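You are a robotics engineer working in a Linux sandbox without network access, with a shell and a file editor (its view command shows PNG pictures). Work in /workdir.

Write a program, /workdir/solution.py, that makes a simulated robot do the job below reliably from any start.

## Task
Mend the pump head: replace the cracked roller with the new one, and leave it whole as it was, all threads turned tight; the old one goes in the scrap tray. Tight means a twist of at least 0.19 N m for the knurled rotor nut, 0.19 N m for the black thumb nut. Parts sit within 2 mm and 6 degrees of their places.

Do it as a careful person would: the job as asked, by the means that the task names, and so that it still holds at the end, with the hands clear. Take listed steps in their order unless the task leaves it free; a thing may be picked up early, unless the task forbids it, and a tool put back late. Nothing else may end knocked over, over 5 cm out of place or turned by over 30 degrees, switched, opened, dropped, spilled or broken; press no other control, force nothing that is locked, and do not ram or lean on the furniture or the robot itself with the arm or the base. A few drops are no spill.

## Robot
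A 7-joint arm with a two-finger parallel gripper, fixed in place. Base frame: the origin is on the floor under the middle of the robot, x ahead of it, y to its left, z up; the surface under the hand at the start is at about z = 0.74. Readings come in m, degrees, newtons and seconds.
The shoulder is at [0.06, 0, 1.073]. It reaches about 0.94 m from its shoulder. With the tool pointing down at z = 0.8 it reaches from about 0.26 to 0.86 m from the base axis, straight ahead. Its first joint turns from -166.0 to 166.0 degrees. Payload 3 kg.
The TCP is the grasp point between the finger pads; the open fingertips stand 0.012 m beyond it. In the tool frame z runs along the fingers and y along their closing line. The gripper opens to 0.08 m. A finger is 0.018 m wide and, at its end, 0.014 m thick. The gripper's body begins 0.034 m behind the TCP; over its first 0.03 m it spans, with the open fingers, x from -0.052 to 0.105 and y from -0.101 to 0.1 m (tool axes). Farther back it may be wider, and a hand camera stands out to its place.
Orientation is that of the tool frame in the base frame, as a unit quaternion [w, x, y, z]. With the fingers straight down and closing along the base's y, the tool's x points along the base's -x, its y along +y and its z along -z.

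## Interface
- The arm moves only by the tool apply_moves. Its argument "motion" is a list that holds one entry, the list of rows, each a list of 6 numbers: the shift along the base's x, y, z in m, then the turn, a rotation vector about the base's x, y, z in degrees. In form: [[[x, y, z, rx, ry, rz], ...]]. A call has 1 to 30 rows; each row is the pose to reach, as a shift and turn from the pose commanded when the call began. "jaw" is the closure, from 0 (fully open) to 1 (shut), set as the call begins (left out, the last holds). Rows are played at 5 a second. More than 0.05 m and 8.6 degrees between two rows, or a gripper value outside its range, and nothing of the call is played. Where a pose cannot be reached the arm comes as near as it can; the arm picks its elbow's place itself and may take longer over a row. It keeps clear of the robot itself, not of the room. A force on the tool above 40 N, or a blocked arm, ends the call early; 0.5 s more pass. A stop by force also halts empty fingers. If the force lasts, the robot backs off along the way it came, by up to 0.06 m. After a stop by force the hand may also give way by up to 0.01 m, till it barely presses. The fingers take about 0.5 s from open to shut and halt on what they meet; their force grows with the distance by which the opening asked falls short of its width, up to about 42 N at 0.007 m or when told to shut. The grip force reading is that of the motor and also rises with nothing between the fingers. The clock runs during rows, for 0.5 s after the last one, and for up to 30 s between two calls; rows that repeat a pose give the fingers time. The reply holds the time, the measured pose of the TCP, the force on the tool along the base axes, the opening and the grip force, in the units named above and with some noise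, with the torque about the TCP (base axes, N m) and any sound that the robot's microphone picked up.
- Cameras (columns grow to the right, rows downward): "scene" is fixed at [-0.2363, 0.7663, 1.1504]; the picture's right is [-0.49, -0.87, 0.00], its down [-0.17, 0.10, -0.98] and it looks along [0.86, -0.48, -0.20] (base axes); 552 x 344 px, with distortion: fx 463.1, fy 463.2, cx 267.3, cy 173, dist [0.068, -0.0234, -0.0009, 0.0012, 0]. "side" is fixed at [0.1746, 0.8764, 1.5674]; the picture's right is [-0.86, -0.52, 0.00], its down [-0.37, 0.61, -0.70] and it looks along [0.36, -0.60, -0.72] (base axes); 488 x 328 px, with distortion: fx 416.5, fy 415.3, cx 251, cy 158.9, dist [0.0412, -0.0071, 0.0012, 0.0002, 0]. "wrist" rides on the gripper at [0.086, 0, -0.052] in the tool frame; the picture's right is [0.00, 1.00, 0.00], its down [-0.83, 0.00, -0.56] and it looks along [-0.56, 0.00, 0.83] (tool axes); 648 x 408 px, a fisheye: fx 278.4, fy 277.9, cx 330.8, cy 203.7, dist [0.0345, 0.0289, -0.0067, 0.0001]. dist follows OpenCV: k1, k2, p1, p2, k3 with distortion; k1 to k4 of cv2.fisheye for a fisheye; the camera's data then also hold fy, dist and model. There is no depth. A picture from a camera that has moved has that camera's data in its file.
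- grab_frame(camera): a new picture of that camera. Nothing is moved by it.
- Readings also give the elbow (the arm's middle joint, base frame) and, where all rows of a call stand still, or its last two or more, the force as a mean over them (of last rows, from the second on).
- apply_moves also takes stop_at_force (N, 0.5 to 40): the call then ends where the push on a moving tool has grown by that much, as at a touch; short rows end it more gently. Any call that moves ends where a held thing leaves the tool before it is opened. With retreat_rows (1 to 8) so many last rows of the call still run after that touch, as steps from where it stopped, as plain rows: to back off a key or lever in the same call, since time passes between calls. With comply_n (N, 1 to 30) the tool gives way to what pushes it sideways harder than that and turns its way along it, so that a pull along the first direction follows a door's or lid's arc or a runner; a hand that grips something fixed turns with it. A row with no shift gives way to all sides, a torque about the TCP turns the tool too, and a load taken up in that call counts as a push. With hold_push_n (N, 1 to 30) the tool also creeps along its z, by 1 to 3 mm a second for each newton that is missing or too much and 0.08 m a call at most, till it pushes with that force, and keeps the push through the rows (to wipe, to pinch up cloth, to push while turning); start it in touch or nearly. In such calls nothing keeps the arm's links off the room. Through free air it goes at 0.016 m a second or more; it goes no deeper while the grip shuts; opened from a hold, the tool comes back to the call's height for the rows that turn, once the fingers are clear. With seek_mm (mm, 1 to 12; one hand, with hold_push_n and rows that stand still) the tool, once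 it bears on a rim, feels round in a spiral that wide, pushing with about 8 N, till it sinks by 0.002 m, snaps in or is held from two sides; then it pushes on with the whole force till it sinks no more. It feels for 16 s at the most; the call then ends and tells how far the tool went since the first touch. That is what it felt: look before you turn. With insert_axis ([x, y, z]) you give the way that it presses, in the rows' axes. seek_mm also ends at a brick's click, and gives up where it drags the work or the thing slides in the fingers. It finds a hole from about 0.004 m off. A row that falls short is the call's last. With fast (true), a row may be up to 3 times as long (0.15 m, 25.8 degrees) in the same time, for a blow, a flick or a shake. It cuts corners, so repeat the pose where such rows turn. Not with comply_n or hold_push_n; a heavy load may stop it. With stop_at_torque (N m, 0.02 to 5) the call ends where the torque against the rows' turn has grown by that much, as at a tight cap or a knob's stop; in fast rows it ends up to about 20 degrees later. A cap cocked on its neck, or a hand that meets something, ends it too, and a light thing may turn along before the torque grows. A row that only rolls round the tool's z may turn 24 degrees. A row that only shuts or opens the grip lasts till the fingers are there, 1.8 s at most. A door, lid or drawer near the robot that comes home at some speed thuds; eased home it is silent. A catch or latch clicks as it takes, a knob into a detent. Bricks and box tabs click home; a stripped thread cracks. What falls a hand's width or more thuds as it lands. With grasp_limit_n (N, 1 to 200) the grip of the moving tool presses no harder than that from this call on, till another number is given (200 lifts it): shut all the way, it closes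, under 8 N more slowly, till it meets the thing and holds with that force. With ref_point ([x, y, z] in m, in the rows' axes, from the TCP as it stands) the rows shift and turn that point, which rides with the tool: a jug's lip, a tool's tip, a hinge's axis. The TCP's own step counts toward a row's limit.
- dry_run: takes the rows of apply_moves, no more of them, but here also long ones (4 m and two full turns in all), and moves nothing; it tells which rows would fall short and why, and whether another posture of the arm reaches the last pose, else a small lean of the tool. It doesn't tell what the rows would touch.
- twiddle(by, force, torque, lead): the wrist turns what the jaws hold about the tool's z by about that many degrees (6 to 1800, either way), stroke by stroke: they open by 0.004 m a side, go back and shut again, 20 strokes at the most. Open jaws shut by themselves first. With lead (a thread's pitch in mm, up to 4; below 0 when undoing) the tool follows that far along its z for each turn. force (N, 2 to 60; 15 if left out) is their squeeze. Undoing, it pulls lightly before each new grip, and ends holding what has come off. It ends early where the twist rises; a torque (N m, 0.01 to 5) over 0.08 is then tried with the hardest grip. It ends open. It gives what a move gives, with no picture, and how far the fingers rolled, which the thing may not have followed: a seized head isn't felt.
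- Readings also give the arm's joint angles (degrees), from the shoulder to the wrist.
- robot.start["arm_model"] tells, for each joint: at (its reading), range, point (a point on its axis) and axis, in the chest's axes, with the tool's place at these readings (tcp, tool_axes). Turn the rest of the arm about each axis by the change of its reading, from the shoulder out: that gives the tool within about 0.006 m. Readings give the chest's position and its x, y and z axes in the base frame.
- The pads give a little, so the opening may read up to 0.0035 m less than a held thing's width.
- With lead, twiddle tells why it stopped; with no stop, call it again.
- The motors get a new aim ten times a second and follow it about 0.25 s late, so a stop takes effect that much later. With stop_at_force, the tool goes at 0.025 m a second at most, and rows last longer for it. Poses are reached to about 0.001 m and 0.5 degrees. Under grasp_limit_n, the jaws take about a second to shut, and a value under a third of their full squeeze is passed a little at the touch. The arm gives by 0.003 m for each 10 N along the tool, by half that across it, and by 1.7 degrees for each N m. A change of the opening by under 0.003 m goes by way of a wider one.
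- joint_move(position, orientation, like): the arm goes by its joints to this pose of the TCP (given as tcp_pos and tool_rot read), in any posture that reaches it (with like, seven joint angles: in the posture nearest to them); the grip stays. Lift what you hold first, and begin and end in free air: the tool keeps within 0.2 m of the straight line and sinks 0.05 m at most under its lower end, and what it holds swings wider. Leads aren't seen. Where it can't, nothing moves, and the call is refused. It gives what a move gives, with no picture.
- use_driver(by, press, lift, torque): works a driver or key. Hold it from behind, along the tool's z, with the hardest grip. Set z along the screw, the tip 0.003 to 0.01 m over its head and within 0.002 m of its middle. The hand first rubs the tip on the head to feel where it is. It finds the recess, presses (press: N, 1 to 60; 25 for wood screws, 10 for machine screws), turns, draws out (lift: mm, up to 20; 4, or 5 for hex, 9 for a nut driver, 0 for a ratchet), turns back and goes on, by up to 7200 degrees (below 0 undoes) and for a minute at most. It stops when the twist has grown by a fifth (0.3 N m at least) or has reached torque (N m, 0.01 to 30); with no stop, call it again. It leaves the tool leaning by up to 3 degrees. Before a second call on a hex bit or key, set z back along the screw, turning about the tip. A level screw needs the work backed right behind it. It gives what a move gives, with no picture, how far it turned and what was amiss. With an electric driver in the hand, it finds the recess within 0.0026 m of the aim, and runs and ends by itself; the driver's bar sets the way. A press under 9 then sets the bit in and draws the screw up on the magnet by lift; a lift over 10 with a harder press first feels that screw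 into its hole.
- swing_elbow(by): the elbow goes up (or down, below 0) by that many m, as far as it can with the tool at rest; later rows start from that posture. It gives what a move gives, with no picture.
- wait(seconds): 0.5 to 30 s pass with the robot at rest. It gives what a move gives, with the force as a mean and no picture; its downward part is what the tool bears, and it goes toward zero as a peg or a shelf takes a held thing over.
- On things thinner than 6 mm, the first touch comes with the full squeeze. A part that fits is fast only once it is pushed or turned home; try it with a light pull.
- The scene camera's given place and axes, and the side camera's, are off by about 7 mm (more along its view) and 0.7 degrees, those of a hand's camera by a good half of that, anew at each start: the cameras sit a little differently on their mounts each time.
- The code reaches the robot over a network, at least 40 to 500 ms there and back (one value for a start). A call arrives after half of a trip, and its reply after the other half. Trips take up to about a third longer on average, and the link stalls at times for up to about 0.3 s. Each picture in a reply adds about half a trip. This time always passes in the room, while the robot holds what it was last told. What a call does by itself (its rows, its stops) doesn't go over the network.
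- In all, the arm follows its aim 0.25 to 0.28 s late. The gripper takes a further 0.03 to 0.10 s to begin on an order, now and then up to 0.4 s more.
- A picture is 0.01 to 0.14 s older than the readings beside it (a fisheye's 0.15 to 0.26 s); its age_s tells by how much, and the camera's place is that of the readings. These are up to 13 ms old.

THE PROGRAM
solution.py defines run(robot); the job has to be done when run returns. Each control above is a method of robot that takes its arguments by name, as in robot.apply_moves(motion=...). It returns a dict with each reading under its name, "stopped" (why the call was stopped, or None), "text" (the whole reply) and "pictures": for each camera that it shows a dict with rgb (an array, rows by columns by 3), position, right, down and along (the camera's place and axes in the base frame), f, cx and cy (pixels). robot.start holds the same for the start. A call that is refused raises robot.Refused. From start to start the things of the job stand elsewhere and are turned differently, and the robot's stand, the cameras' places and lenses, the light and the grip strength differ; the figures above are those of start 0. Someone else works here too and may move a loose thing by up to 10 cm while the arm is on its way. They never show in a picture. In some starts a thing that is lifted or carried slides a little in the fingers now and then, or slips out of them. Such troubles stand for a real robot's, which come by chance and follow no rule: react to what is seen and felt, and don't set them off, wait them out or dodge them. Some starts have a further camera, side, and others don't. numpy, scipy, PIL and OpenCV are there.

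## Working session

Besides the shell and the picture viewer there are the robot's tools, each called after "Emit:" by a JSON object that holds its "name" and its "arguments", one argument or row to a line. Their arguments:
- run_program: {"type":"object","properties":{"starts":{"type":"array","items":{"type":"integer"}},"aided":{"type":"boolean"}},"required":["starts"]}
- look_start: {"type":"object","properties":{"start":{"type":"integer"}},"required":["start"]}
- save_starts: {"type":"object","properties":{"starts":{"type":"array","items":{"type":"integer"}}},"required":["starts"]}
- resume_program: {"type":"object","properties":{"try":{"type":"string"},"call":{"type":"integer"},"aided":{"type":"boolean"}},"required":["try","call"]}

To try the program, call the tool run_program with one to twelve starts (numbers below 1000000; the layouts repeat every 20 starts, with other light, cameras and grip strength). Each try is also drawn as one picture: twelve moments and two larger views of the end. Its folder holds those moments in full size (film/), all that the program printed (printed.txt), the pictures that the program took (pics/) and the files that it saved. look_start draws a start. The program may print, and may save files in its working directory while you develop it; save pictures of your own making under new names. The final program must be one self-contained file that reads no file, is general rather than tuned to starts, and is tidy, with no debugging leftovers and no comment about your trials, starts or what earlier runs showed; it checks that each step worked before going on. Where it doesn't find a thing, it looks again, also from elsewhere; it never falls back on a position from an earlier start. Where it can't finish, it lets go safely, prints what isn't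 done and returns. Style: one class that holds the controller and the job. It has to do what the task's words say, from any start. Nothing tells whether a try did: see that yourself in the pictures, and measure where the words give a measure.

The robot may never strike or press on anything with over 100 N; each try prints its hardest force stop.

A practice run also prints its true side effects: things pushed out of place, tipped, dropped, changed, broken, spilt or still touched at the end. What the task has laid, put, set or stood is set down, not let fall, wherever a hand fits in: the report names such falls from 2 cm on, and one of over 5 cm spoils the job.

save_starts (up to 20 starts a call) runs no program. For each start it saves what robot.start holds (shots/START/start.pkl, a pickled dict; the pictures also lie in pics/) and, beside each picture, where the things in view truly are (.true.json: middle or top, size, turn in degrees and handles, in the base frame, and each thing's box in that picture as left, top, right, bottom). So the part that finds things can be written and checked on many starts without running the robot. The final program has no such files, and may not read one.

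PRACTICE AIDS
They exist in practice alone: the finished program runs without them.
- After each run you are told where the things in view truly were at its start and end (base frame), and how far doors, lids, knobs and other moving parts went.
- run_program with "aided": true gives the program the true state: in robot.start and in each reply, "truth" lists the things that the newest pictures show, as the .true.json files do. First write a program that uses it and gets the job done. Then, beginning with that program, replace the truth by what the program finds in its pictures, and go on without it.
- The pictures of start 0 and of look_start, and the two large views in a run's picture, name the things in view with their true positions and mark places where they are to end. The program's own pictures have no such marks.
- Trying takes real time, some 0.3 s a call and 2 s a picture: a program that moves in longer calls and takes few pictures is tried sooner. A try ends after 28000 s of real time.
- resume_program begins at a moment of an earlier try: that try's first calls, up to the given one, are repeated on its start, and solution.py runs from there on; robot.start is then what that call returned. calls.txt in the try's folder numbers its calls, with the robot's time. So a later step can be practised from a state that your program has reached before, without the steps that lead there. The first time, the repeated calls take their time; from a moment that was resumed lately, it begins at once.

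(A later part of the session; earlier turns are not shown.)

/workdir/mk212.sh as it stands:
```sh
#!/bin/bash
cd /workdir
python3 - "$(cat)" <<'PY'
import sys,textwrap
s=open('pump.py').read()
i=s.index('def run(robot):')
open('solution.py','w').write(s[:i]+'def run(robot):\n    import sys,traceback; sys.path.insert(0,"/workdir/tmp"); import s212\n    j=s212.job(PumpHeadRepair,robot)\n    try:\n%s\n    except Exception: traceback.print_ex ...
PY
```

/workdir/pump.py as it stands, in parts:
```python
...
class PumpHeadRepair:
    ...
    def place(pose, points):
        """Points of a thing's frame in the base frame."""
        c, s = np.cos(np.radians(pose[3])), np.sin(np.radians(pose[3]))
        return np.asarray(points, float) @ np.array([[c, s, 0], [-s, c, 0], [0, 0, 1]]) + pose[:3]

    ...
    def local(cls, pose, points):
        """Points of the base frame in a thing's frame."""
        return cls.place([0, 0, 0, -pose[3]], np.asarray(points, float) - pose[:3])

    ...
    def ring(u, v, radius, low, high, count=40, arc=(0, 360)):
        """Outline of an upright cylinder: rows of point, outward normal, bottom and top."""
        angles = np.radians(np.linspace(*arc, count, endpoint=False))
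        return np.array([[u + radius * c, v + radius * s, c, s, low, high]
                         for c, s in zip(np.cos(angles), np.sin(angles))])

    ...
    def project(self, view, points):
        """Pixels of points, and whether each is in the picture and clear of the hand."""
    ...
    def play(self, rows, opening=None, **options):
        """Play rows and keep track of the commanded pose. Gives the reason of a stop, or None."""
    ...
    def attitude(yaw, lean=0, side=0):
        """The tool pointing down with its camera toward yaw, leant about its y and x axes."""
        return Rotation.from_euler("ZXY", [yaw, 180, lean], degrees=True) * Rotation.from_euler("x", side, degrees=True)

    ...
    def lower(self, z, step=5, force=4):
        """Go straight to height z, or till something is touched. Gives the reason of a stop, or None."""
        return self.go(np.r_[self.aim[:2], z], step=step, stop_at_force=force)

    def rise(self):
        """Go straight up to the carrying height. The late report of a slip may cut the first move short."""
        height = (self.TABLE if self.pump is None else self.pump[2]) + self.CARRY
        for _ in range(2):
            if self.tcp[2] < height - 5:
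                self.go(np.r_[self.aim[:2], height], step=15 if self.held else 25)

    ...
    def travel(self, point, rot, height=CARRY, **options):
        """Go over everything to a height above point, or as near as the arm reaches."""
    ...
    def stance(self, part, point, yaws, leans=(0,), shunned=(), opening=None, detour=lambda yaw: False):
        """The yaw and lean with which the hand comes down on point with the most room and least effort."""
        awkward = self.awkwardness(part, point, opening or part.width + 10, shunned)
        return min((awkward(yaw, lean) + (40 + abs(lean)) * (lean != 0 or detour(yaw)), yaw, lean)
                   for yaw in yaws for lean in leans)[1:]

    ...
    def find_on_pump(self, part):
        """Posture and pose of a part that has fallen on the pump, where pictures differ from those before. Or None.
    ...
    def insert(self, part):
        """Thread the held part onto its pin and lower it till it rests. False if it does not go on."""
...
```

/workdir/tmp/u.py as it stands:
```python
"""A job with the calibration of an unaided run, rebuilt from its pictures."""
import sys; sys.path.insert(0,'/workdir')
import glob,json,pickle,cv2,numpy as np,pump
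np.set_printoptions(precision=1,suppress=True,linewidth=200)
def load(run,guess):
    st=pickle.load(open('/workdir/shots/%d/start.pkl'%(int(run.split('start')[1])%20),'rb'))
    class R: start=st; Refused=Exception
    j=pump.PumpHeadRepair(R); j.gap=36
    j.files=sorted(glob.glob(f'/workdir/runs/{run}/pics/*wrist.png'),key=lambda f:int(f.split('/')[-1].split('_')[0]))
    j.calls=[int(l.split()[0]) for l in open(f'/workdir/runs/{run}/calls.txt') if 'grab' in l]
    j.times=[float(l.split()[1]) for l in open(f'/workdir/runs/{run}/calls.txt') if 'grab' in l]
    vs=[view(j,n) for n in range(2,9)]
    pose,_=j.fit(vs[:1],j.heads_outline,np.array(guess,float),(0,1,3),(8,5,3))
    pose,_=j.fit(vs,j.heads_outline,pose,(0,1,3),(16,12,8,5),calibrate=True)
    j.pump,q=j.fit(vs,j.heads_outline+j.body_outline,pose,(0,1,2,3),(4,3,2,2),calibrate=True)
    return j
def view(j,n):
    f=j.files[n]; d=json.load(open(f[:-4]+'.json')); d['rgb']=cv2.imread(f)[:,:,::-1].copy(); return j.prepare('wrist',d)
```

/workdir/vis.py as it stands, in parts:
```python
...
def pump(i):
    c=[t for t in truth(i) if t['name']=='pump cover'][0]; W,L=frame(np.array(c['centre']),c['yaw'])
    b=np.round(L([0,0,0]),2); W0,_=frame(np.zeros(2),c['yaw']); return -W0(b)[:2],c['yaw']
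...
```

Emit:
{"name": "resume_program", "arguments": {
  "try": "040_start212",
  "call": 507,
  "aided": true
}}

```text
start 212: the program ran to its end; ended at 1960 s after 484 calls; force stops 0; side effects: none; picture: runs/043_start212/film.png
truly, at the start (base frame, m): roller middle [0.598, 0.358, 0.831], turned -45.0 degrees; roller middle [0.555, 0.346, 0.831], turned -45.0 degrees; roller middle [0.464, 0.278, 0.753], turned 40.0 degrees; rotor plate middle [0.584, 0.343, 0.853], turned -45.0 degrees; pump cover middle [0.58, 0.339, 0.899], turned -45.0 degrees; nylon spacer middle [0.531, 0.388, 0.897], turned -45.0 degrees; nylon spacer middle [0.629, 0.291, 0.897], turned -45.0 degrees; knurled rotor nut middle [0.58, 0.339, 0.868], turned -45.0 degrees; black thumb nut middle [0.531, 0.388, 0.907], turned -45.0 degrees; black thumb nut middle [0.629, 0.291, 0.907], turned -45.0 degrees; cracked roller middle [0.587, 0.314, 0.831], turned -45.0 degrees; scrap top [0.683, 0.166, 0.744], turned -154.0 degrees
truly, at the end (base frame, m): roller middle [0.597, 0.357, 0.831], turned -45.0 degrees; roller middle [0.554, 0.346, 0.831], turned -45.0 degrees; roller middle [0.56, 0.293, 0.823], turned 100.0 degrees; rotor plate middle [0.482, 0.193, 0.748], turned 0.0 degrees; pump cover middle [0.297, 0.32, 0.751], turned -45.0 degrees; nylon spacer middle [0.478, 0.093, 0.744], turned -45.0 degrees; nylon spacer middle [0.53, 0.041, 0.744], turned -45.0 degrees; knurled rotor nut middle [0.424, 0.249, 0.746], turned 22.0 degrees; black thumb nut middle [0.38, 0.192, 0.746], turned 150.0 degrees; black thumb nut middle [0.618, 0.013, 0.746], turned -147.0 degrees; cracked roller middle [0.682, 0.166, 0.757], turned -90.0 degrees; scrap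 top [0.683, 0.166, 0.744], turned -154.0 degrees; spares dish middle [0.424, 0.467, 0.746], turned -39.0 degrees; roller pump middle [0.579, 0.339, 0.826], turned -45.0 degrees; scrap tray middle [0.683, 0.166, 0.751], turned -154.0 degrees; hose barb middle [0.371, 0.689, 0.759], turned 135.0 degrees
Traceback (most recent call last):
  File "solution.py", line 1342, in run
    j.retrieve(j.new_roller)
    ~~~~~~~~~~^^^^^^^^^^^^^^
  File "/workdir/dev.py", line 49, in f
    try: r=getattr(cls,name)(self,*a,**k)
           ~~~~~~~~~~~~~~~~~^^^^^^^^^^^^^
  File "solution.py", line 1243, in retrieve
    raise RuntimeError(f"the {part.name} is lost or lies where the fingers cannot get at it")
RuntimeError: the new roller is lost or lies where the fingers cannot get at it
```

```bash
cd /workdir; cp old/pump_v11.py solution.py; awk '/> fetch/{p=1} p&&!/picture|wait|track_pump|free_spot|pump \[/{print} /< fetch/{p=0} /T find/{print}' runs/043_start212/log.txt | cut -c1-220 | head -150
```

```text
   9  970.2   T find_on_pump new roller lying [ 18.7 -45.6  83.3] err [-0.2  0.6 -0.5] tilt 90
   9  970.2   > fetch new roller lying [559.8 293.6 811.5   9.7] ()
  10  980.5     . apply 11  [ 128.6 -226.   214.4] j7=-36 F=[-0.1 -0.9  0.5] Mz=0.03 w=9.8   
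  13  984.8    . apply 9 {'jaw': 0.57} [ 14.6 -42.7 214.8] j7=-49 F=[-0.2  0.  -0.1] Mz=0.0 w=34.0   
  14  991.6    . apply 30 {'stop_at_force': 3} [ 14.9 -43.3 127. ] j7=-42 F=[ 0.  -0.7 -0.4] Mz=-0.04 w=34.0   
  15  994.1    . apply 15 {'stop_at_force': 3} [ 16.2 -43.6 110.7] j7=-41 F=[ 0.7 -1.5  1.2] Mz=-0.04 w=34.0 r 9: TOUCH  
  16  995.2    . apply 2  [ 16.3 -43.2 111.2] j7=-41 F=[ 0.6 -2.2 -1. ] Mz=-0.04 w=34.1   
  16  995.2   < fetch new roller = False cpu 0.1
  26 1008.2   T find_on_pump new roller lying [ 18.8 -45.6  83.4] err [-0.1  0.5 -0.4] tilt 90
  26 1008.2   > fetch new roller lying [559.9 293.5 811.6   6.9] ((279.68, 15))
  27 1017.8     . apply 11  [ 129.7 -225.2  215.4] j7=-35 F=[ 0.8  0.9 -0.5] Mz=0.03 w=33.6   
  30 1021.9    . apply 8 {'jaw': 0.62} [ 22.2 -42.8 215. ] j7=25 F=[0.7 0.1 0.6] Mz=0.01 w=30.2   
  31 1028.0    . apply 30 {'stop_at_force': 3} [ 21.2 -41.9 142.5] j7=26 F=[-0.5  0.8  0.1] Mz=0.02 w=30.2 r 27: TOUCH  
  32 1029.2    . apply 2  [ 21.2 -41.7 143.5] j7=26 F=[0.2 0.2 0.9] Mz=0.02 w=30.2   
  32 1029.2   < fetch new roller = False cpu 0.1
  42 1041.3   T find_on_pump new roller lying [ 18.7 -45.5  83.7] err [-0.1  0.7 -0.2] tilt 90
  42 1041.3   > fetch new roller lying [559.9 293.7 811.8   9.6] ((279.68, 15), (186.89, 15))
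  43 1051.0     . apply 11  [ 129.3 -224.4  214.5] j7=-35 F=[ 0.3  0.1 -0.2] Mz=-0.04 w=30.2   
  46 1057.5    . apply 20 {'jaw': 0.62} [ 21.1 -41.5 214.9] j7=-154 F=[ 0.5  0.6 -0.9] Mz=0.01 w=30.2   
  47 1064.2    . apply 30 {'stop_at_force': 3} [ 21.  -42.1 126. ] j7=-152 F=[ 0.1 -0.4  0.5] Mz=-0.01 w=30.2   
  48 1067.0    . apply 15 {'stop_at_force': 3} [ 21.1 -42.2 105.1] j7=-151 F=[ 0.6 -1.5  1. ] Mz=0.0 w=30.2 r 10: TOUCH  
  49 1068.1    . apply 2  [ 21.2 -42.6 106. ] j7=-151 F=[-0.5 -0.5 -0.4] Mz=0.01 w=30.2   
  49 1068.1   < fetch new roller = False cpu 0.1
  59 1083.3   T find_on_pump new roller lying [ 18.9 -45.8  83.6] err [-0.2  0.4 -0.2] tilt 90
  59 1083.3   > fetch new roller lying [559.8 293.4 811.8   8.2] ((279.68, 15), (186.89, 15), (9.59, -15))
  60 1093.2     . apply 11  [ 130.7 -224.5  215.3] j7=-34 F=[0.  0.6 0.4] Mz=-0.03 w=30.2   
  63 1097.5    . apply 9 {'jaw': 0.57} [ 22.1 -47.6 214.3] j7=-43 F=[-0.3 -0.6  1.6] Mz=0.0 w=34.1   
  64 1104.2    . apply 30 {'stop_at_force': 3} [ 22.2 -48.6 126.5] j7=-38 F=[-0.2  0.4 -0.5] Mz=0.01 w=34.1   
  65 1107.0    . apply 15 {'stop_at_force': 3} [ 22.7 -48.3 105.6] j7=-37 F=[0.1 0.1 0.5] Mz=0.01 w=34.1 r 10: TOUCH  
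  66 1108.2    . apply 2  [ 22.3 -47.4 106.9] j7=-37 F=[-0.1  0.3 -0.1] Mz=0.01 w=34.1   
  66 1108.2   < fetch new roller = False cpu 0.1
  76 1121.0   T find_on_pump new roller lying [ 18.7 -46.   84.4] err [-0.5  0.3  0.5] tilt 90
  76 1121.0   > fetch new roller lying [559.5 293.3 812.5   9.9] ((279.68, 15), (186.89, 15), (9.59, -15), (278.21, 30))
  77 1131.0     . apply 11  [ 129.5 -225.1  215.9] j7=-34 F=[ 0.3 -0.2 -0.4] Mz=-0.01 w=34.1   
  80 1135.1    . apply 8 {'jaw': 0.62} [ 19.6 -41.7 215. ] j7=24 F=[0.2 0.8 0.5] Mz=-0.01 w=29.5   
  81 1141.9    . apply 30 {'stop_at_force': 3} [ 22.2 -42.8 130.6] j7=25 F=[-0.5 -0.1 -0.3] Mz=0.03 w=29.5 r 30: TOUCH  
  82 1143.1    . apply 2  [ 22.  -43.3 130.9] j7=25 F=[ 1.6 -0.9 -0.2] Mz=-0.11 w=29.5   
  82 1143.1   < fetch new roller = False cpu 0.1
 163 1290.5   T find_by_pump new roller None [ -31.5 -118.5   13. ] err [-87.4 -14.8 -70.8] tilt 90
 163 1290.5   > fetch new roller None [472.6 278.2 739.2 314.6] ((279.68, 15), (186.89, 15), (9.59, -15), (278.21, 30))
 164 1293.9     . apply 11  [ 129.9 -225.6  215.1] j7=-32 F=[-0.6  0.6 -0.1] Mz=0.02 w=32.2   
 167 1298.5    . apply 7 {'jaw': np.float64(0.5)} [ -29.7 -119.2  215.8] j7=-18 F=[-0.6  0.3 -0.6] Mz=0.0 w=39.8   
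 168 1305.3    . apply 30 {'stop_at_force': 3} [ -30.5 -118.9  125.6] j7=-28 F=[ 0.2 -0.7  0.5] Mz=0.01 w=39.8   
 169 1312.0    . apply 30 {'stop_at_force': 3} [ -30.2 -119.4   38.7] j7=-35 F=[-0.5 -0.1 -0.2] Mz=0.01 w=39.8   
 170 1314.6    . apply 9 {'stop_at_force': 3} [ -30.3 -118.9   18.1] j7=-35 F=[ 0.4 -0.2  1.2] Mz=0.02 w=39.8   
 171 1315.9    . apply 2 {'jaw': 1.0} [ -30.5 -118.9   18.2] j7=-35 F=[0.  0.1 0.1] Mz=0.01 w=0.0   
 172 1317.1    . apply 2 {'stop_at_force': 3} [ -30.5 -118.9   18.2] j7=-35 F=[-0.2  0.   0.2] Mz=0.01 w=0.0   
 173 1318.4    . apply 2 {'jaw': np.float64(0.5)} [ -30.5 -118.9   18.2] j7=-35 F=[ 0.1  0.1 -0.1] Mz=-0.03 w=40.2   
 173 1318.4   < fetch new roller = False cpu 0.1
 183 1331.9   T find_by_pump new roller None [ -31.5 -118.5   13. ] err [-87.4 -14.8 -70.8] tilt 90
 183 1331.9   > fetch new roller None [472.6 278.2 739.2 314.6] ((279.68, 15), (186.89, 15), (9.59, -15), (278.21, 30))
 184 1335.3     . apply 11  [ 129.5 -225.   215.3] j7=-32 F=[ 0.4  0.8 -0.2] Mz=-0.01 w=40.2   
 187 1339.2    . apply 7 {'jaw': np.float64(0.5)} [ -32.  -117.7  215.5] j7=-39 F=[-0.7 -0.5 -0.2] Mz=0.0 w=40.2   
 188 1346.0    . apply 30 {'stop_at_force': 3} [ -31.5 -117.8  125.1] j7=-55 F=[ 0.1 -0.4 -0.7] Mz=0.0 w=40.2   
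 189 1352.7    . apply 30 {'stop_at_force': 3} [ -30.7 -117.8   39.3] j7=-72 F=[-0.1  0.1 -0.1] Mz=-0.01 w=40.2   
 190 1355.2    . apply 9 {'stop_at_force': 3} [ -31.3 -117.9   17.7] j7=-77 F=[-0.2  0.4 -0.4] Mz=-0.02 w=40.2   
 191 1356.6    . apply 2 {'jaw': 1.0} [ -31.2 -117.8   17.8] j7=-77 F=[ 0.1  0.2 -0.2] Mz=0.0 w=0.0   
 192 1357.8    . apply 2 {'stop_at_force': 3} [ -31.2 -117.8   17.8] j7=-77 F=[0.  0.2 0.1] Mz=-0.01 w=0.0   
 193 1359.1    . apply 2 {'jaw': np.float64(0.5)} [ -31.3 -117.9   17.8] j7=-77 F=[-0.3 -0.1  0.1] Mz=-0.02 w=40.1   
 193 1359.1   < fetch new roller = False cpu 0.1
 203 1371.8   T find_by_pump new roller None [ 109.5 -103.5   13. ] err [  22.3 -104.7  -70.8] tilt 90
 203 1371.8   > fetch new roller None [582.3 188.3 739.2 314.6] ((279.68, 15), (186.89, 15), (9.59, -15), (278.21, 30))
 204 1375.2     . apply 11  [ 130.  -224.8  214.2] j7=-31 F=[ 0.3  0.6 -0.1] Mz=-0.03 w=40.1   
 207 1380.2    . apply 13 {'jaw': np.float64(0.5)} [ 109.3 -103.2  214.7] j7=47 F=[-0.2 -0.5  0.5] Mz=-0.03 w=40.1   
 208 1387.0    . apply 30 {'stop_at_force': 3} [ 109.4 -103.2  125.1] j7=41 F=[-0.1  0.   0.2] Mz=-0.02 w=40.1   
 209 1393.7    . apply 30 {'stop_at_force': 3} [ 108.9 -103.5   38.6] j7=34 F=[ 0.8 -0.4  0. ] Mz=-0.05 w=40.1   
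 210 1396.3    . apply 9 {'stop_at_force': 3} [ 109.3 -102.7   17.7] j7=33 F=[-0.6  0.2 -0.1] Mz=-0.01 w=40.1   
 211 1397.6    . apply 2 {'jaw': 1.0} [ 109.3 -103.    17.7] j7=33 F=[-0.1  0.2 -0. ] Mz=0.0 w=0.0   
 212 1398.8    . apply 2 {'stop_at_force': 3} [ 109.3 -103.    17.7] j7=33 F=[-0.  -0.1  0. ] Mz=-0.03 w=0.0   
 213 1400.1    . apply 2 {'jaw': np.float64(0.5)} [ 109.3 -103.    17.7] j7=33 F=[-0.1 -0.1 -0.2] Mz=-0.02 w=40.2   
 213 1400.1   < fetch new roller = False cpu 0.2
 223 1414.4   T find_by_pump new roller None [ -31.5 -118.5   13. ] err [-87.4 -14.8 -70.8] tilt 90
 223 1414.4   > fetch new roller None [472.6 278.2 739.2 314.6] ((279.68, 15), (186.89, 15), (9.59, -15), (278.21, 30))
 224 1417.8     . apply 11  [ 129.9 -225.1  214.3] j7=-31 F=[-0.3 -0.7  0.9] Mz=0.0 w=40.2   
 227 1422.5    . apply 7 {'jaw': np.float64(0.5)} [ -30.7 -118.7  214.9] j7=-76 F=[-0.7  0.   0.3] Mz=-0.03 w=40.2   
 228 1429.2    . apply 30 {'stop_at_force': 3} [ -31.5 -118.8  125.4] j7=-112 F=[0.2 0.  0.1] Mz=0.01 w=40.2   
 229 1436.0    . apply 30 {'stop_at_force': 3} [ -31.4 -118.4   38.8] j7=-130 F=[-0.2 -0.1  0. ] Mz=0.0 w=40.2   
 230 1438.5    . apply 9 {'stop_at_force': 3} [ -31.2 -119.1   17.8] j7=-133 F=[0.  0.3 0.1] Mz=0.01 w=40.2   
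 231 1439.9    . apply 2 {'jaw': 1.0} [ -31.2 -119.1   17.9] j7=-133 F=[-0.   0.1 -0.2] Mz=-0.04 w=0.0   
 232 1441.0    . apply 2 {'stop_at_force': 3} [ -31.2 -119.1   17.9] j7=-133 F=[ 0.1 -0.1  0.1] Mz=0.02 w=0.0   
 233 1442.4    . apply 2 {'jaw': np.float64(0.5)} [ -31.2 -119.1   17.9] j7=-133 F=[-0.1 -0.1  0.1] Mz=0.0 w=39.9   
 233 1442.4   < fetch new roller = False cpu 0.1
 243 1455.6   T find_by_pump new roller None [ 105. -102.   13.] err [  20.2 -100.4  -70.8] tilt 90
 243 1455.6   > fetch new roller None [580.2 192.6 739.2 314.6] ((279.68, 15), (186.89, 15), (9.59, -15), (278.21, 30))
 244 1459.0     . apply 11  [ 130.3 -225.4  215.4] j7=-29 F=[ 0.3 -0.2 -0.9] Mz=0.02 w=39.9   
 247 1464.1    . apply 13 {'jaw': np.float64(0.5)} [ 105.6 -102.3  215. ] j7=35 F=[-1.3 -0.4  0.6] Mz=0.01 w=39.9   
 248 1470.8    . apply 30 {'stop_at_force': 3} [ 105.3 -102.1  125.1] j7=28 F=[-0.9 -0.5  0.1] Mz=-0.01 w=39.9   
 249 1477.6    . apply 30 {'stop_at_force': 3} [ 106.  -102.3   38.8] j7=23 F=[-1.  -0.8 -0.3] Mz=0.01 w=39.9   
 250 1480.1    . apply 9 {'stop_at_force': 3} [ 105.8 -102.3   17.4] j7=22 F=[-0.1  0.4 -0.5] Mz=0.01 w=39.9   
 251 1481.5    . apply 2 {'jaw': 1.0} [ 105.7 -102.3   17.5] j7=22 F=[-0.2 -0.1  0.4] Mz=0.0 w=0.0   
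 252 1482.6    . apply 2 {'stop_at_force': 3} [ 105.7 -102.3   17.5] j7=22 F=[ 0.1  0.3 -0.1] Mz=-0.03 w=0.0   
 253 1484.0    . apply 2 {'jaw': np.float64(0.5)} [ 105.7 -102.3   17.5] j7=22 F=[ 0.1 -0.1 -0. ] Mz=0.03 w=39.9   
 253 1484.0   < fetch new roller = False cpu 0.2
 335 1634.5   T find_on_pump new roller lying [ 18.8 -45.6  83.8] err [-0.1  0.6  0. ] tilt 90
 335 1634.5   > fetch new roller lying [559.9 293.6 812.    9.2] ((279.68, 15), (186.89, 15), (9.59, -15), (278.21, 30))
 336 1643.8     . apply 11  [ 129.2 -226.1  214.9] j7=-30 F=[ 0.2 -0.3 -0.8] Mz=-0.07 w=32.2   
 339 1648.6    . apply 8 {'jaw': 0.57} [ 17.3 -42.8 214.1] j7=-73 F=[0.3 0.8 0.1] Mz=-0.01 w=33.8   
 340 1655.1    . apply 30 {'stop_at_force': 3} [ 16.9 -43.  137.2] j7=-77 F=[-0.6  0.6  0.6] Mz=0.06 w=33.8 r 29: TOUCH  
 341 1656.3    . apply 2  [ 16.9 -43.  138.4] j7=-77 F=[-0.3 -0.6  0. ] Mz=0.0 w=33.8   
 341 1656.3   < fetch new roller = False cpu 0.1
 351 1670.3   T find_on_pump new roller lying [ 18.7 -45.6  83.6] err [-0.2  0.6 -0.3] tilt 90
 351 1670.3   > fetch new roller lying [559.8 293.6 811.7   8.4] ((279.68, 15), (186.89, 15), (9.59, -15), (278.21, 30))
 352 1679.6     . apply 11  [ 130.1 -224.6  215. ] j7=-30 F=[-0.3 -0.2 -0.2] Mz=0.01 w=33.8   
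 355 1685.9    . apply 19 {'jaw': 0.62} [ 21.3 -42.1 215. ] j7=-164 F=[-0.8  0.2 -0.4] Mz=-0.01 w=29.5   
 356 1692.7    . apply 30 {'stop_at_force': 3} [ 21.9 -41.9 126.9] j7=-168 F=[-0.4  0.2  0.3] Mz=-0.01 w=29.5   
 357 1694.4    . apply 15 {'stop_at_force': 3} [ 22.3 -41.1 122.6] j7=-168 F=[ 1.8 -0.2  1.1] Mz=-0.1 w=29.5 r 5: TOUCH  
 358 1695.5    . apply 2  [ 22.4 -41.6 123.1] j7=-168 F=[ 3.9 -1.1 -0.3] Mz=-0.32 w=29.5   
 358 1695.5   < fetch new roller = False cpu 0.1
 371 1717.7   T find_on_pump new roller lying [ 18.6 -45.7  83.8] err [-0.4  0.6 -0. ] tilt 90
 371 1717.7   > fetch new roller lying [559.6 293.6 812.    9.4] ((279.68, 15), (186.89, 15), (9.59, -15), (278.21, 30))
 372 1727.7     . apply 11  [ 130.7 -226.2  214.9] j7=-33 F=[-0.9  0.1 -0.1] Mz=0.0 w=29.5   
 375 1734.1    . apply 20 {'jaw': 0.62} [ 15.1 -49.1 213.7] j7=-60 F=[-0.6  0.3 -0.2] Mz=0.02 w=29.5   
 376 1740.9    . apply 30 {'stop_at_force': 3} [ 15.8 -48.9 124.8] j7=-37 F=[-0.1  0.6 -0.2] Mz=0.0 w=29.5   
 377 1742.6    . apply 14 {'stop_at_force': 3} [ 15.4 -48.8 119.3] j7=-36 F=[-1.3 -1.9  1.6] Mz=0.21 w=29.5 r 5: TOUCH  
 378 1743.7    . apply 2  [ 15.2 -49.  120.3] j7=-36 F=[-0.2  0.3  0.1] Mz=0.0 w=29.5   
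 378 1743.7   < fetch new roller = False cpu 0.1
 388 1759.6   T find_on_pump new roller lying [ 18.6 -45.8  83.9] err [-0.4  0.6  0.1] tilt 90
 388 1759.6   > fetch new roller lying [559.6 293.6 812.1   9.8] ((279.68, 15), (186.89, 15), (9.59, -15), (278.21, 30))
 389 1769.0     . apply 11  [ 129.8 -225.9  215.3] j7=-33 F=[ 0.1 -0.6 -0.1] Mz=0.02 w=29.5   
 392 1773.3    . apply 9 {'jaw': 0.57} [ 14.  -44.  215.1] j7=-55 F=[-0.1  0.3 -0.4] Mz=0.0 w=33.5   
 393 1780.0    . apply 30 {'stop_at_force': 3} [ 13.9 -44.  127.4] j7=-52 F=[ 0.3  0.2 -0.7] Mz=-0.02 w=33.5   
 394 1782.3    . apply 15 {'stop_at_force': 3} [ 15.3 -44.4 112.5] j7=-51 F=[ 0.1 -1.2 -0.4] Mz=-0.05 w=33.7 r 8: TOUCH  
 395 1783.5    . apply 2  [ 15.  -44.1 114.1] j7=-51 F=[-0.3 -1.4  0.3] Mz=0.0 w=33.7   
 395 1783.5   < fetch new roller = False cpu 0.1
 405 1796.3   T find_on_pump new roller lying [ 18.5 -45.8  83.9] err [-0.5  0.6  0.1] tilt 90
 405 1796.3   > fetch new roller lying [559.5 293.6 812.1  10.9] ((279.68, 15), (186.89, 15), (9.59, -15), (278.21, 30))
 406 1806.4     . apply 11  [ 129.  -225.9  215.3] j7=-33 F=[ 0.3 -0.3 -0.3] Mz=0.02 w=33.5   
 409 1811.1    . apply 7 {'jaw': 0.62} [ 16.4 -49.4 215.6] j7=29 F=[ 0.  -0.5  0. ] Mz=-0.01 w=29.6   
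 410 1817.8    . apply 30 {'stop_at_force': 3} [ 16.8 -48.9 134.5] j7=31 F=[-0.8 -1.4  1.4] Mz=0.04 w=29.6 r 30: TOUCH  
 411 1819.0    . apply 2  [ 17.1 -49.7 135.3] j7=31 F=[-0.5  0.1  1.1] Mz=-0.01 w=29.6   
 411 1819.0   < fetch new roller = False cpu 0.1
```

```bash
cd /workdir; ./mk212.sh <<'P'
part=j.new_roller
j.pump_solid=np.vstack([j.pump_solid,j.new_roller.seat[:3]*[1,1,0]+j.ring(0,0,3,0,j.PIN_TOP,8)[:,[0,1,5]]])
for k in range(3):
    posture,pose=j.find_on_pump(part)
    top=pose[:3]+(part.width+j.FINGERTIP)*j.UP
    goal=j.place(j.pump,[0,-56,0])
    way=(goal-top)*[1,1,0]; way*=min(1.5,25/np.linalg.norm(way))
    yaw,lean=j.stance(part,top,j.pump[3]+j.YAWS,opening=1)
    print(j.local(j.pump,pose[:3]),pose[3]-j.pump[3],yaw-j.pump[3])
    j.travel(top,j.attitude(yaw),opening=0)
    j.lower(top[2]-4,step=3,force=3)
    j.play([np.r_[way*s,0,0,0] for s in np.r_[0,0,np.linspace(0,1,14)]],hold_push_n=3)
    j.rise()
j.find_on_pump(part)
P
```

```text
(no output)
```

Emit:
{"name": "resume_program", "arguments": {
  "try": "040_start212",
  "call": 507,
  "aided": true
}}

```text
start 212: the program ran to its end; ended at 1078 s after 51 calls; force stops 0; side effects: none; picture: runs/044_start212/film.png
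truly, at the start (base frame, m): roller middle [0.598, 0.358, 0.831], turned -45.0 degrees; roller middle [0.555, 0.346, 0.831], turned -45.0 degrees; roller middle [0.464, 0.278, 0.753], turned 40.0 degrees; rotor plate middle [0.584, 0.343, 0.853], turned -45.0 degrees; pump cover middle [0.58, 0.339, 0.899], turned -45.0 degrees; nylon spacer middle [0.531, 0.388, 0.897], turned -45.0 degrees; nylon spacer middle [0.629, 0.291, 0.897], turned -45.0 degrees; knurled rotor nut middle [0.58, 0.339, 0.868], turned -45.0 degrees; black thumb nut middle [0.531, 0.388, 0.907], turned -45.0 degrees; black thumb nut middle [0.629, 0.291, 0.907], turned -45.0 degrees; cracked roller middle [0.587, 0.314, 0.831], turned -45.0 degrees; scrap top [0.683, 0.166, 0.744], turned -154.0 degrees
truly, at the end (base frame, m): roller middle [0.597, 0.357, 0.831], turned -45.0 degrees; roller middle [0.554, 0.346, 0.831], turned -45.0 degrees; roller middle [0.539, 0.299, 0.823], turned 100.0 degrees; rotor plate middle [0.482, 0.193, 0.748], turned 0.0 degrees; pump cover middle [0.297, 0.32, 0.751], turned -45.0 degrees; nylon spacer middle [0.478, 0.093, 0.744], turned -45.0 degrees; nylon spacer middle [0.53, 0.041, 0.744], turned -45.0 degrees; knurled rotor nut middle [0.424, 0.249, 0.746], turned 22.0 degrees; black thumb nut middle [0.38, 0.192, 0.746], turned 150.0 degrees; black thumb nut middle [0.618, 0.013, 0.746], turned -147.0 degrees; cracked roller middle [0.682, 0.166, 0.757], turned -90.0 degrees; scrap top [0.683, 0.166, 0.744], turned -154.0 degrees; roller pump middle [0.579, 0.339, 0.826], turned -45.0 degrees; spares dish middle [0.424, 0.467, 0.746], turned -39.0 degrees; pump leaflet middle [0.813, 0.537, 0.873], turned -48.0 degrees; scrap tray middle [0.683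, 0.166, 0.751], turned -154.0 degrees
[ 18.8 -45.7  72.4] -304.5626297350488 0.0
[  0.1 -56.7  72.7] -304.62652986328084 270.0
[  0.3 -56.3  72.5] -304.55882771417373 270.0
```

```bash
cd /workdir; cp old/pump_v11.py solution.py; d=$(ls -d runs/* | tail -1); grep -E "T find|stop_at|hold_push|pump \[" $d/log.txt | cut -c1-220
```

```text
   3  963.2   pump [579.1 339.  739.2 314.5]
   9  970.3  T find_on_pump new roller lying [ 18.8 -45.7  83.4] err [-0.3  0.6 -0.4] tilt 90
  11  988.2  . apply 30 {'stop_at_force': 3} [ 17.9 -46.3 126.5] j7=-87 F=[ 0.5  0.7 -0.9] Mz=-0.03 w=0.0   
  12  990.8  . apply 10 {'stop_at_force': 3} [ 18.5 -46.3 106.3] j7=-86 F=[-0.2 -0.8  0.5] Mz=-0.04 w=0.0 r 10: TOUCH  
  13  994.8  . apply 16 {'hold_push_n': 3} [ -3.4 -58.1 106.3] j7=-84 F=[ 0.3 -0.4  2.6] Mz=0.01 w=0.0   
  17 1001.4   pump [579.1 339.  739.2 314.5]
  23 1008.6  T find_on_pump new roller lying [  0.1 -56.7  83.7] err [-0.2  0.2 -0.2] tilt 90
  25 1024.6  . apply 30 {'stop_at_force': 3} [  0.5 -57.1 125.9] j7=-1 F=[-0.9  1.   0.2] Mz=-0.02 w=0.0   
  26 1027.3  . apply 10 {'stop_at_force': 3} [  0.5 -57.1 106.2] j7=0 F=[-0.3  0.9 -0.2] Mz=-0.02 w=0.0 r 10: TOUCH  
  27 1031.3  . apply 16 {'hold_push_n': 3} [ -0.2 -56.3 106.2] j7=0 F=[-0.8 -0.1  4.2] Mz=-0.03 w=0.0   
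  31 1035.9   pump [579.1 339.  739.2 314.5]
  37 1043.0  T find_on_pump new roller lying [  0.3 -56.3  83.5] err [ 0.2  0.4 -0.4] tilt 90
  39 1059.2  . apply 30 {'stop_at_force': 3} [  0.3 -56.3 127.6] j7=-2 F=[0.2 0.4 0.3] Mz=0.0 w=0.0   
  40 1062.0  . apply 10 {'stop_at_force': 3} [  0.3 -56.3 106.4] j7=0 F=[-0.1 -0.2  0.7] Mz=0.0 w=0.0 r 10: TOUCH  
  41 1066.0  . apply 16 {'hold_push_n': 3} [  0.2 -56.2 106.4] j7=0 F=[-0.3  0.   4.1] Mz=0.02 w=0.0   
  45 1070.6   pump [579.1 339.  739.2 314.5]
  51 1077.7  T find_on_pump new roller lying [  0.3 -56.6  83.7] err [ 0.   0.2 -0.2] tilt 90
```

```bash
cd /workdir; cat > tmp/geo.py <<'P'
import sys; sys.path.insert(0,'/workdir/tmp')
import u,cv2,numpy as np
j=u.load('040_start212',[580,339,740,315])
out=[]
for n in (72,73):
    v=u.view(j,n); im=cv2.resize(cv2.imread(j.files[n]),None,fx=4,fy=4,interpolation=cv2.INTER_CUBIC)
    def draw(P,c):
        p,_=j.project(v,j.place(j.pump,np.array(P,float)))
        for x,y in p: cv2.circle(im,(int(4*x+1.5),int(4*y+1.5)),2,c,-1)
    draw(j.ring(0,0,34,0,78,60)[:,[0,1,5]],(0,0,255))
    draw(j.ring(0,0,43,0,90,48,(-20,205))[:,[0,1,5]],(0,255,0))
    draw([(37*s,vv,82) for s in(-1,1) for vv in range(-50,-10,4)],(255,0,0))
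    p,_=j.project(v,j.place(j.pump,np.array([[0,-15,80.]]))); x,y=(4*p[0]).astype(int)
    out.append(im[y-330:y+330,x-360:x+360])
cv2.imwrite('tmp/geo.png',np.hstack(out))
P
python3 tmp/geo.py
```

```text
(no output)
```

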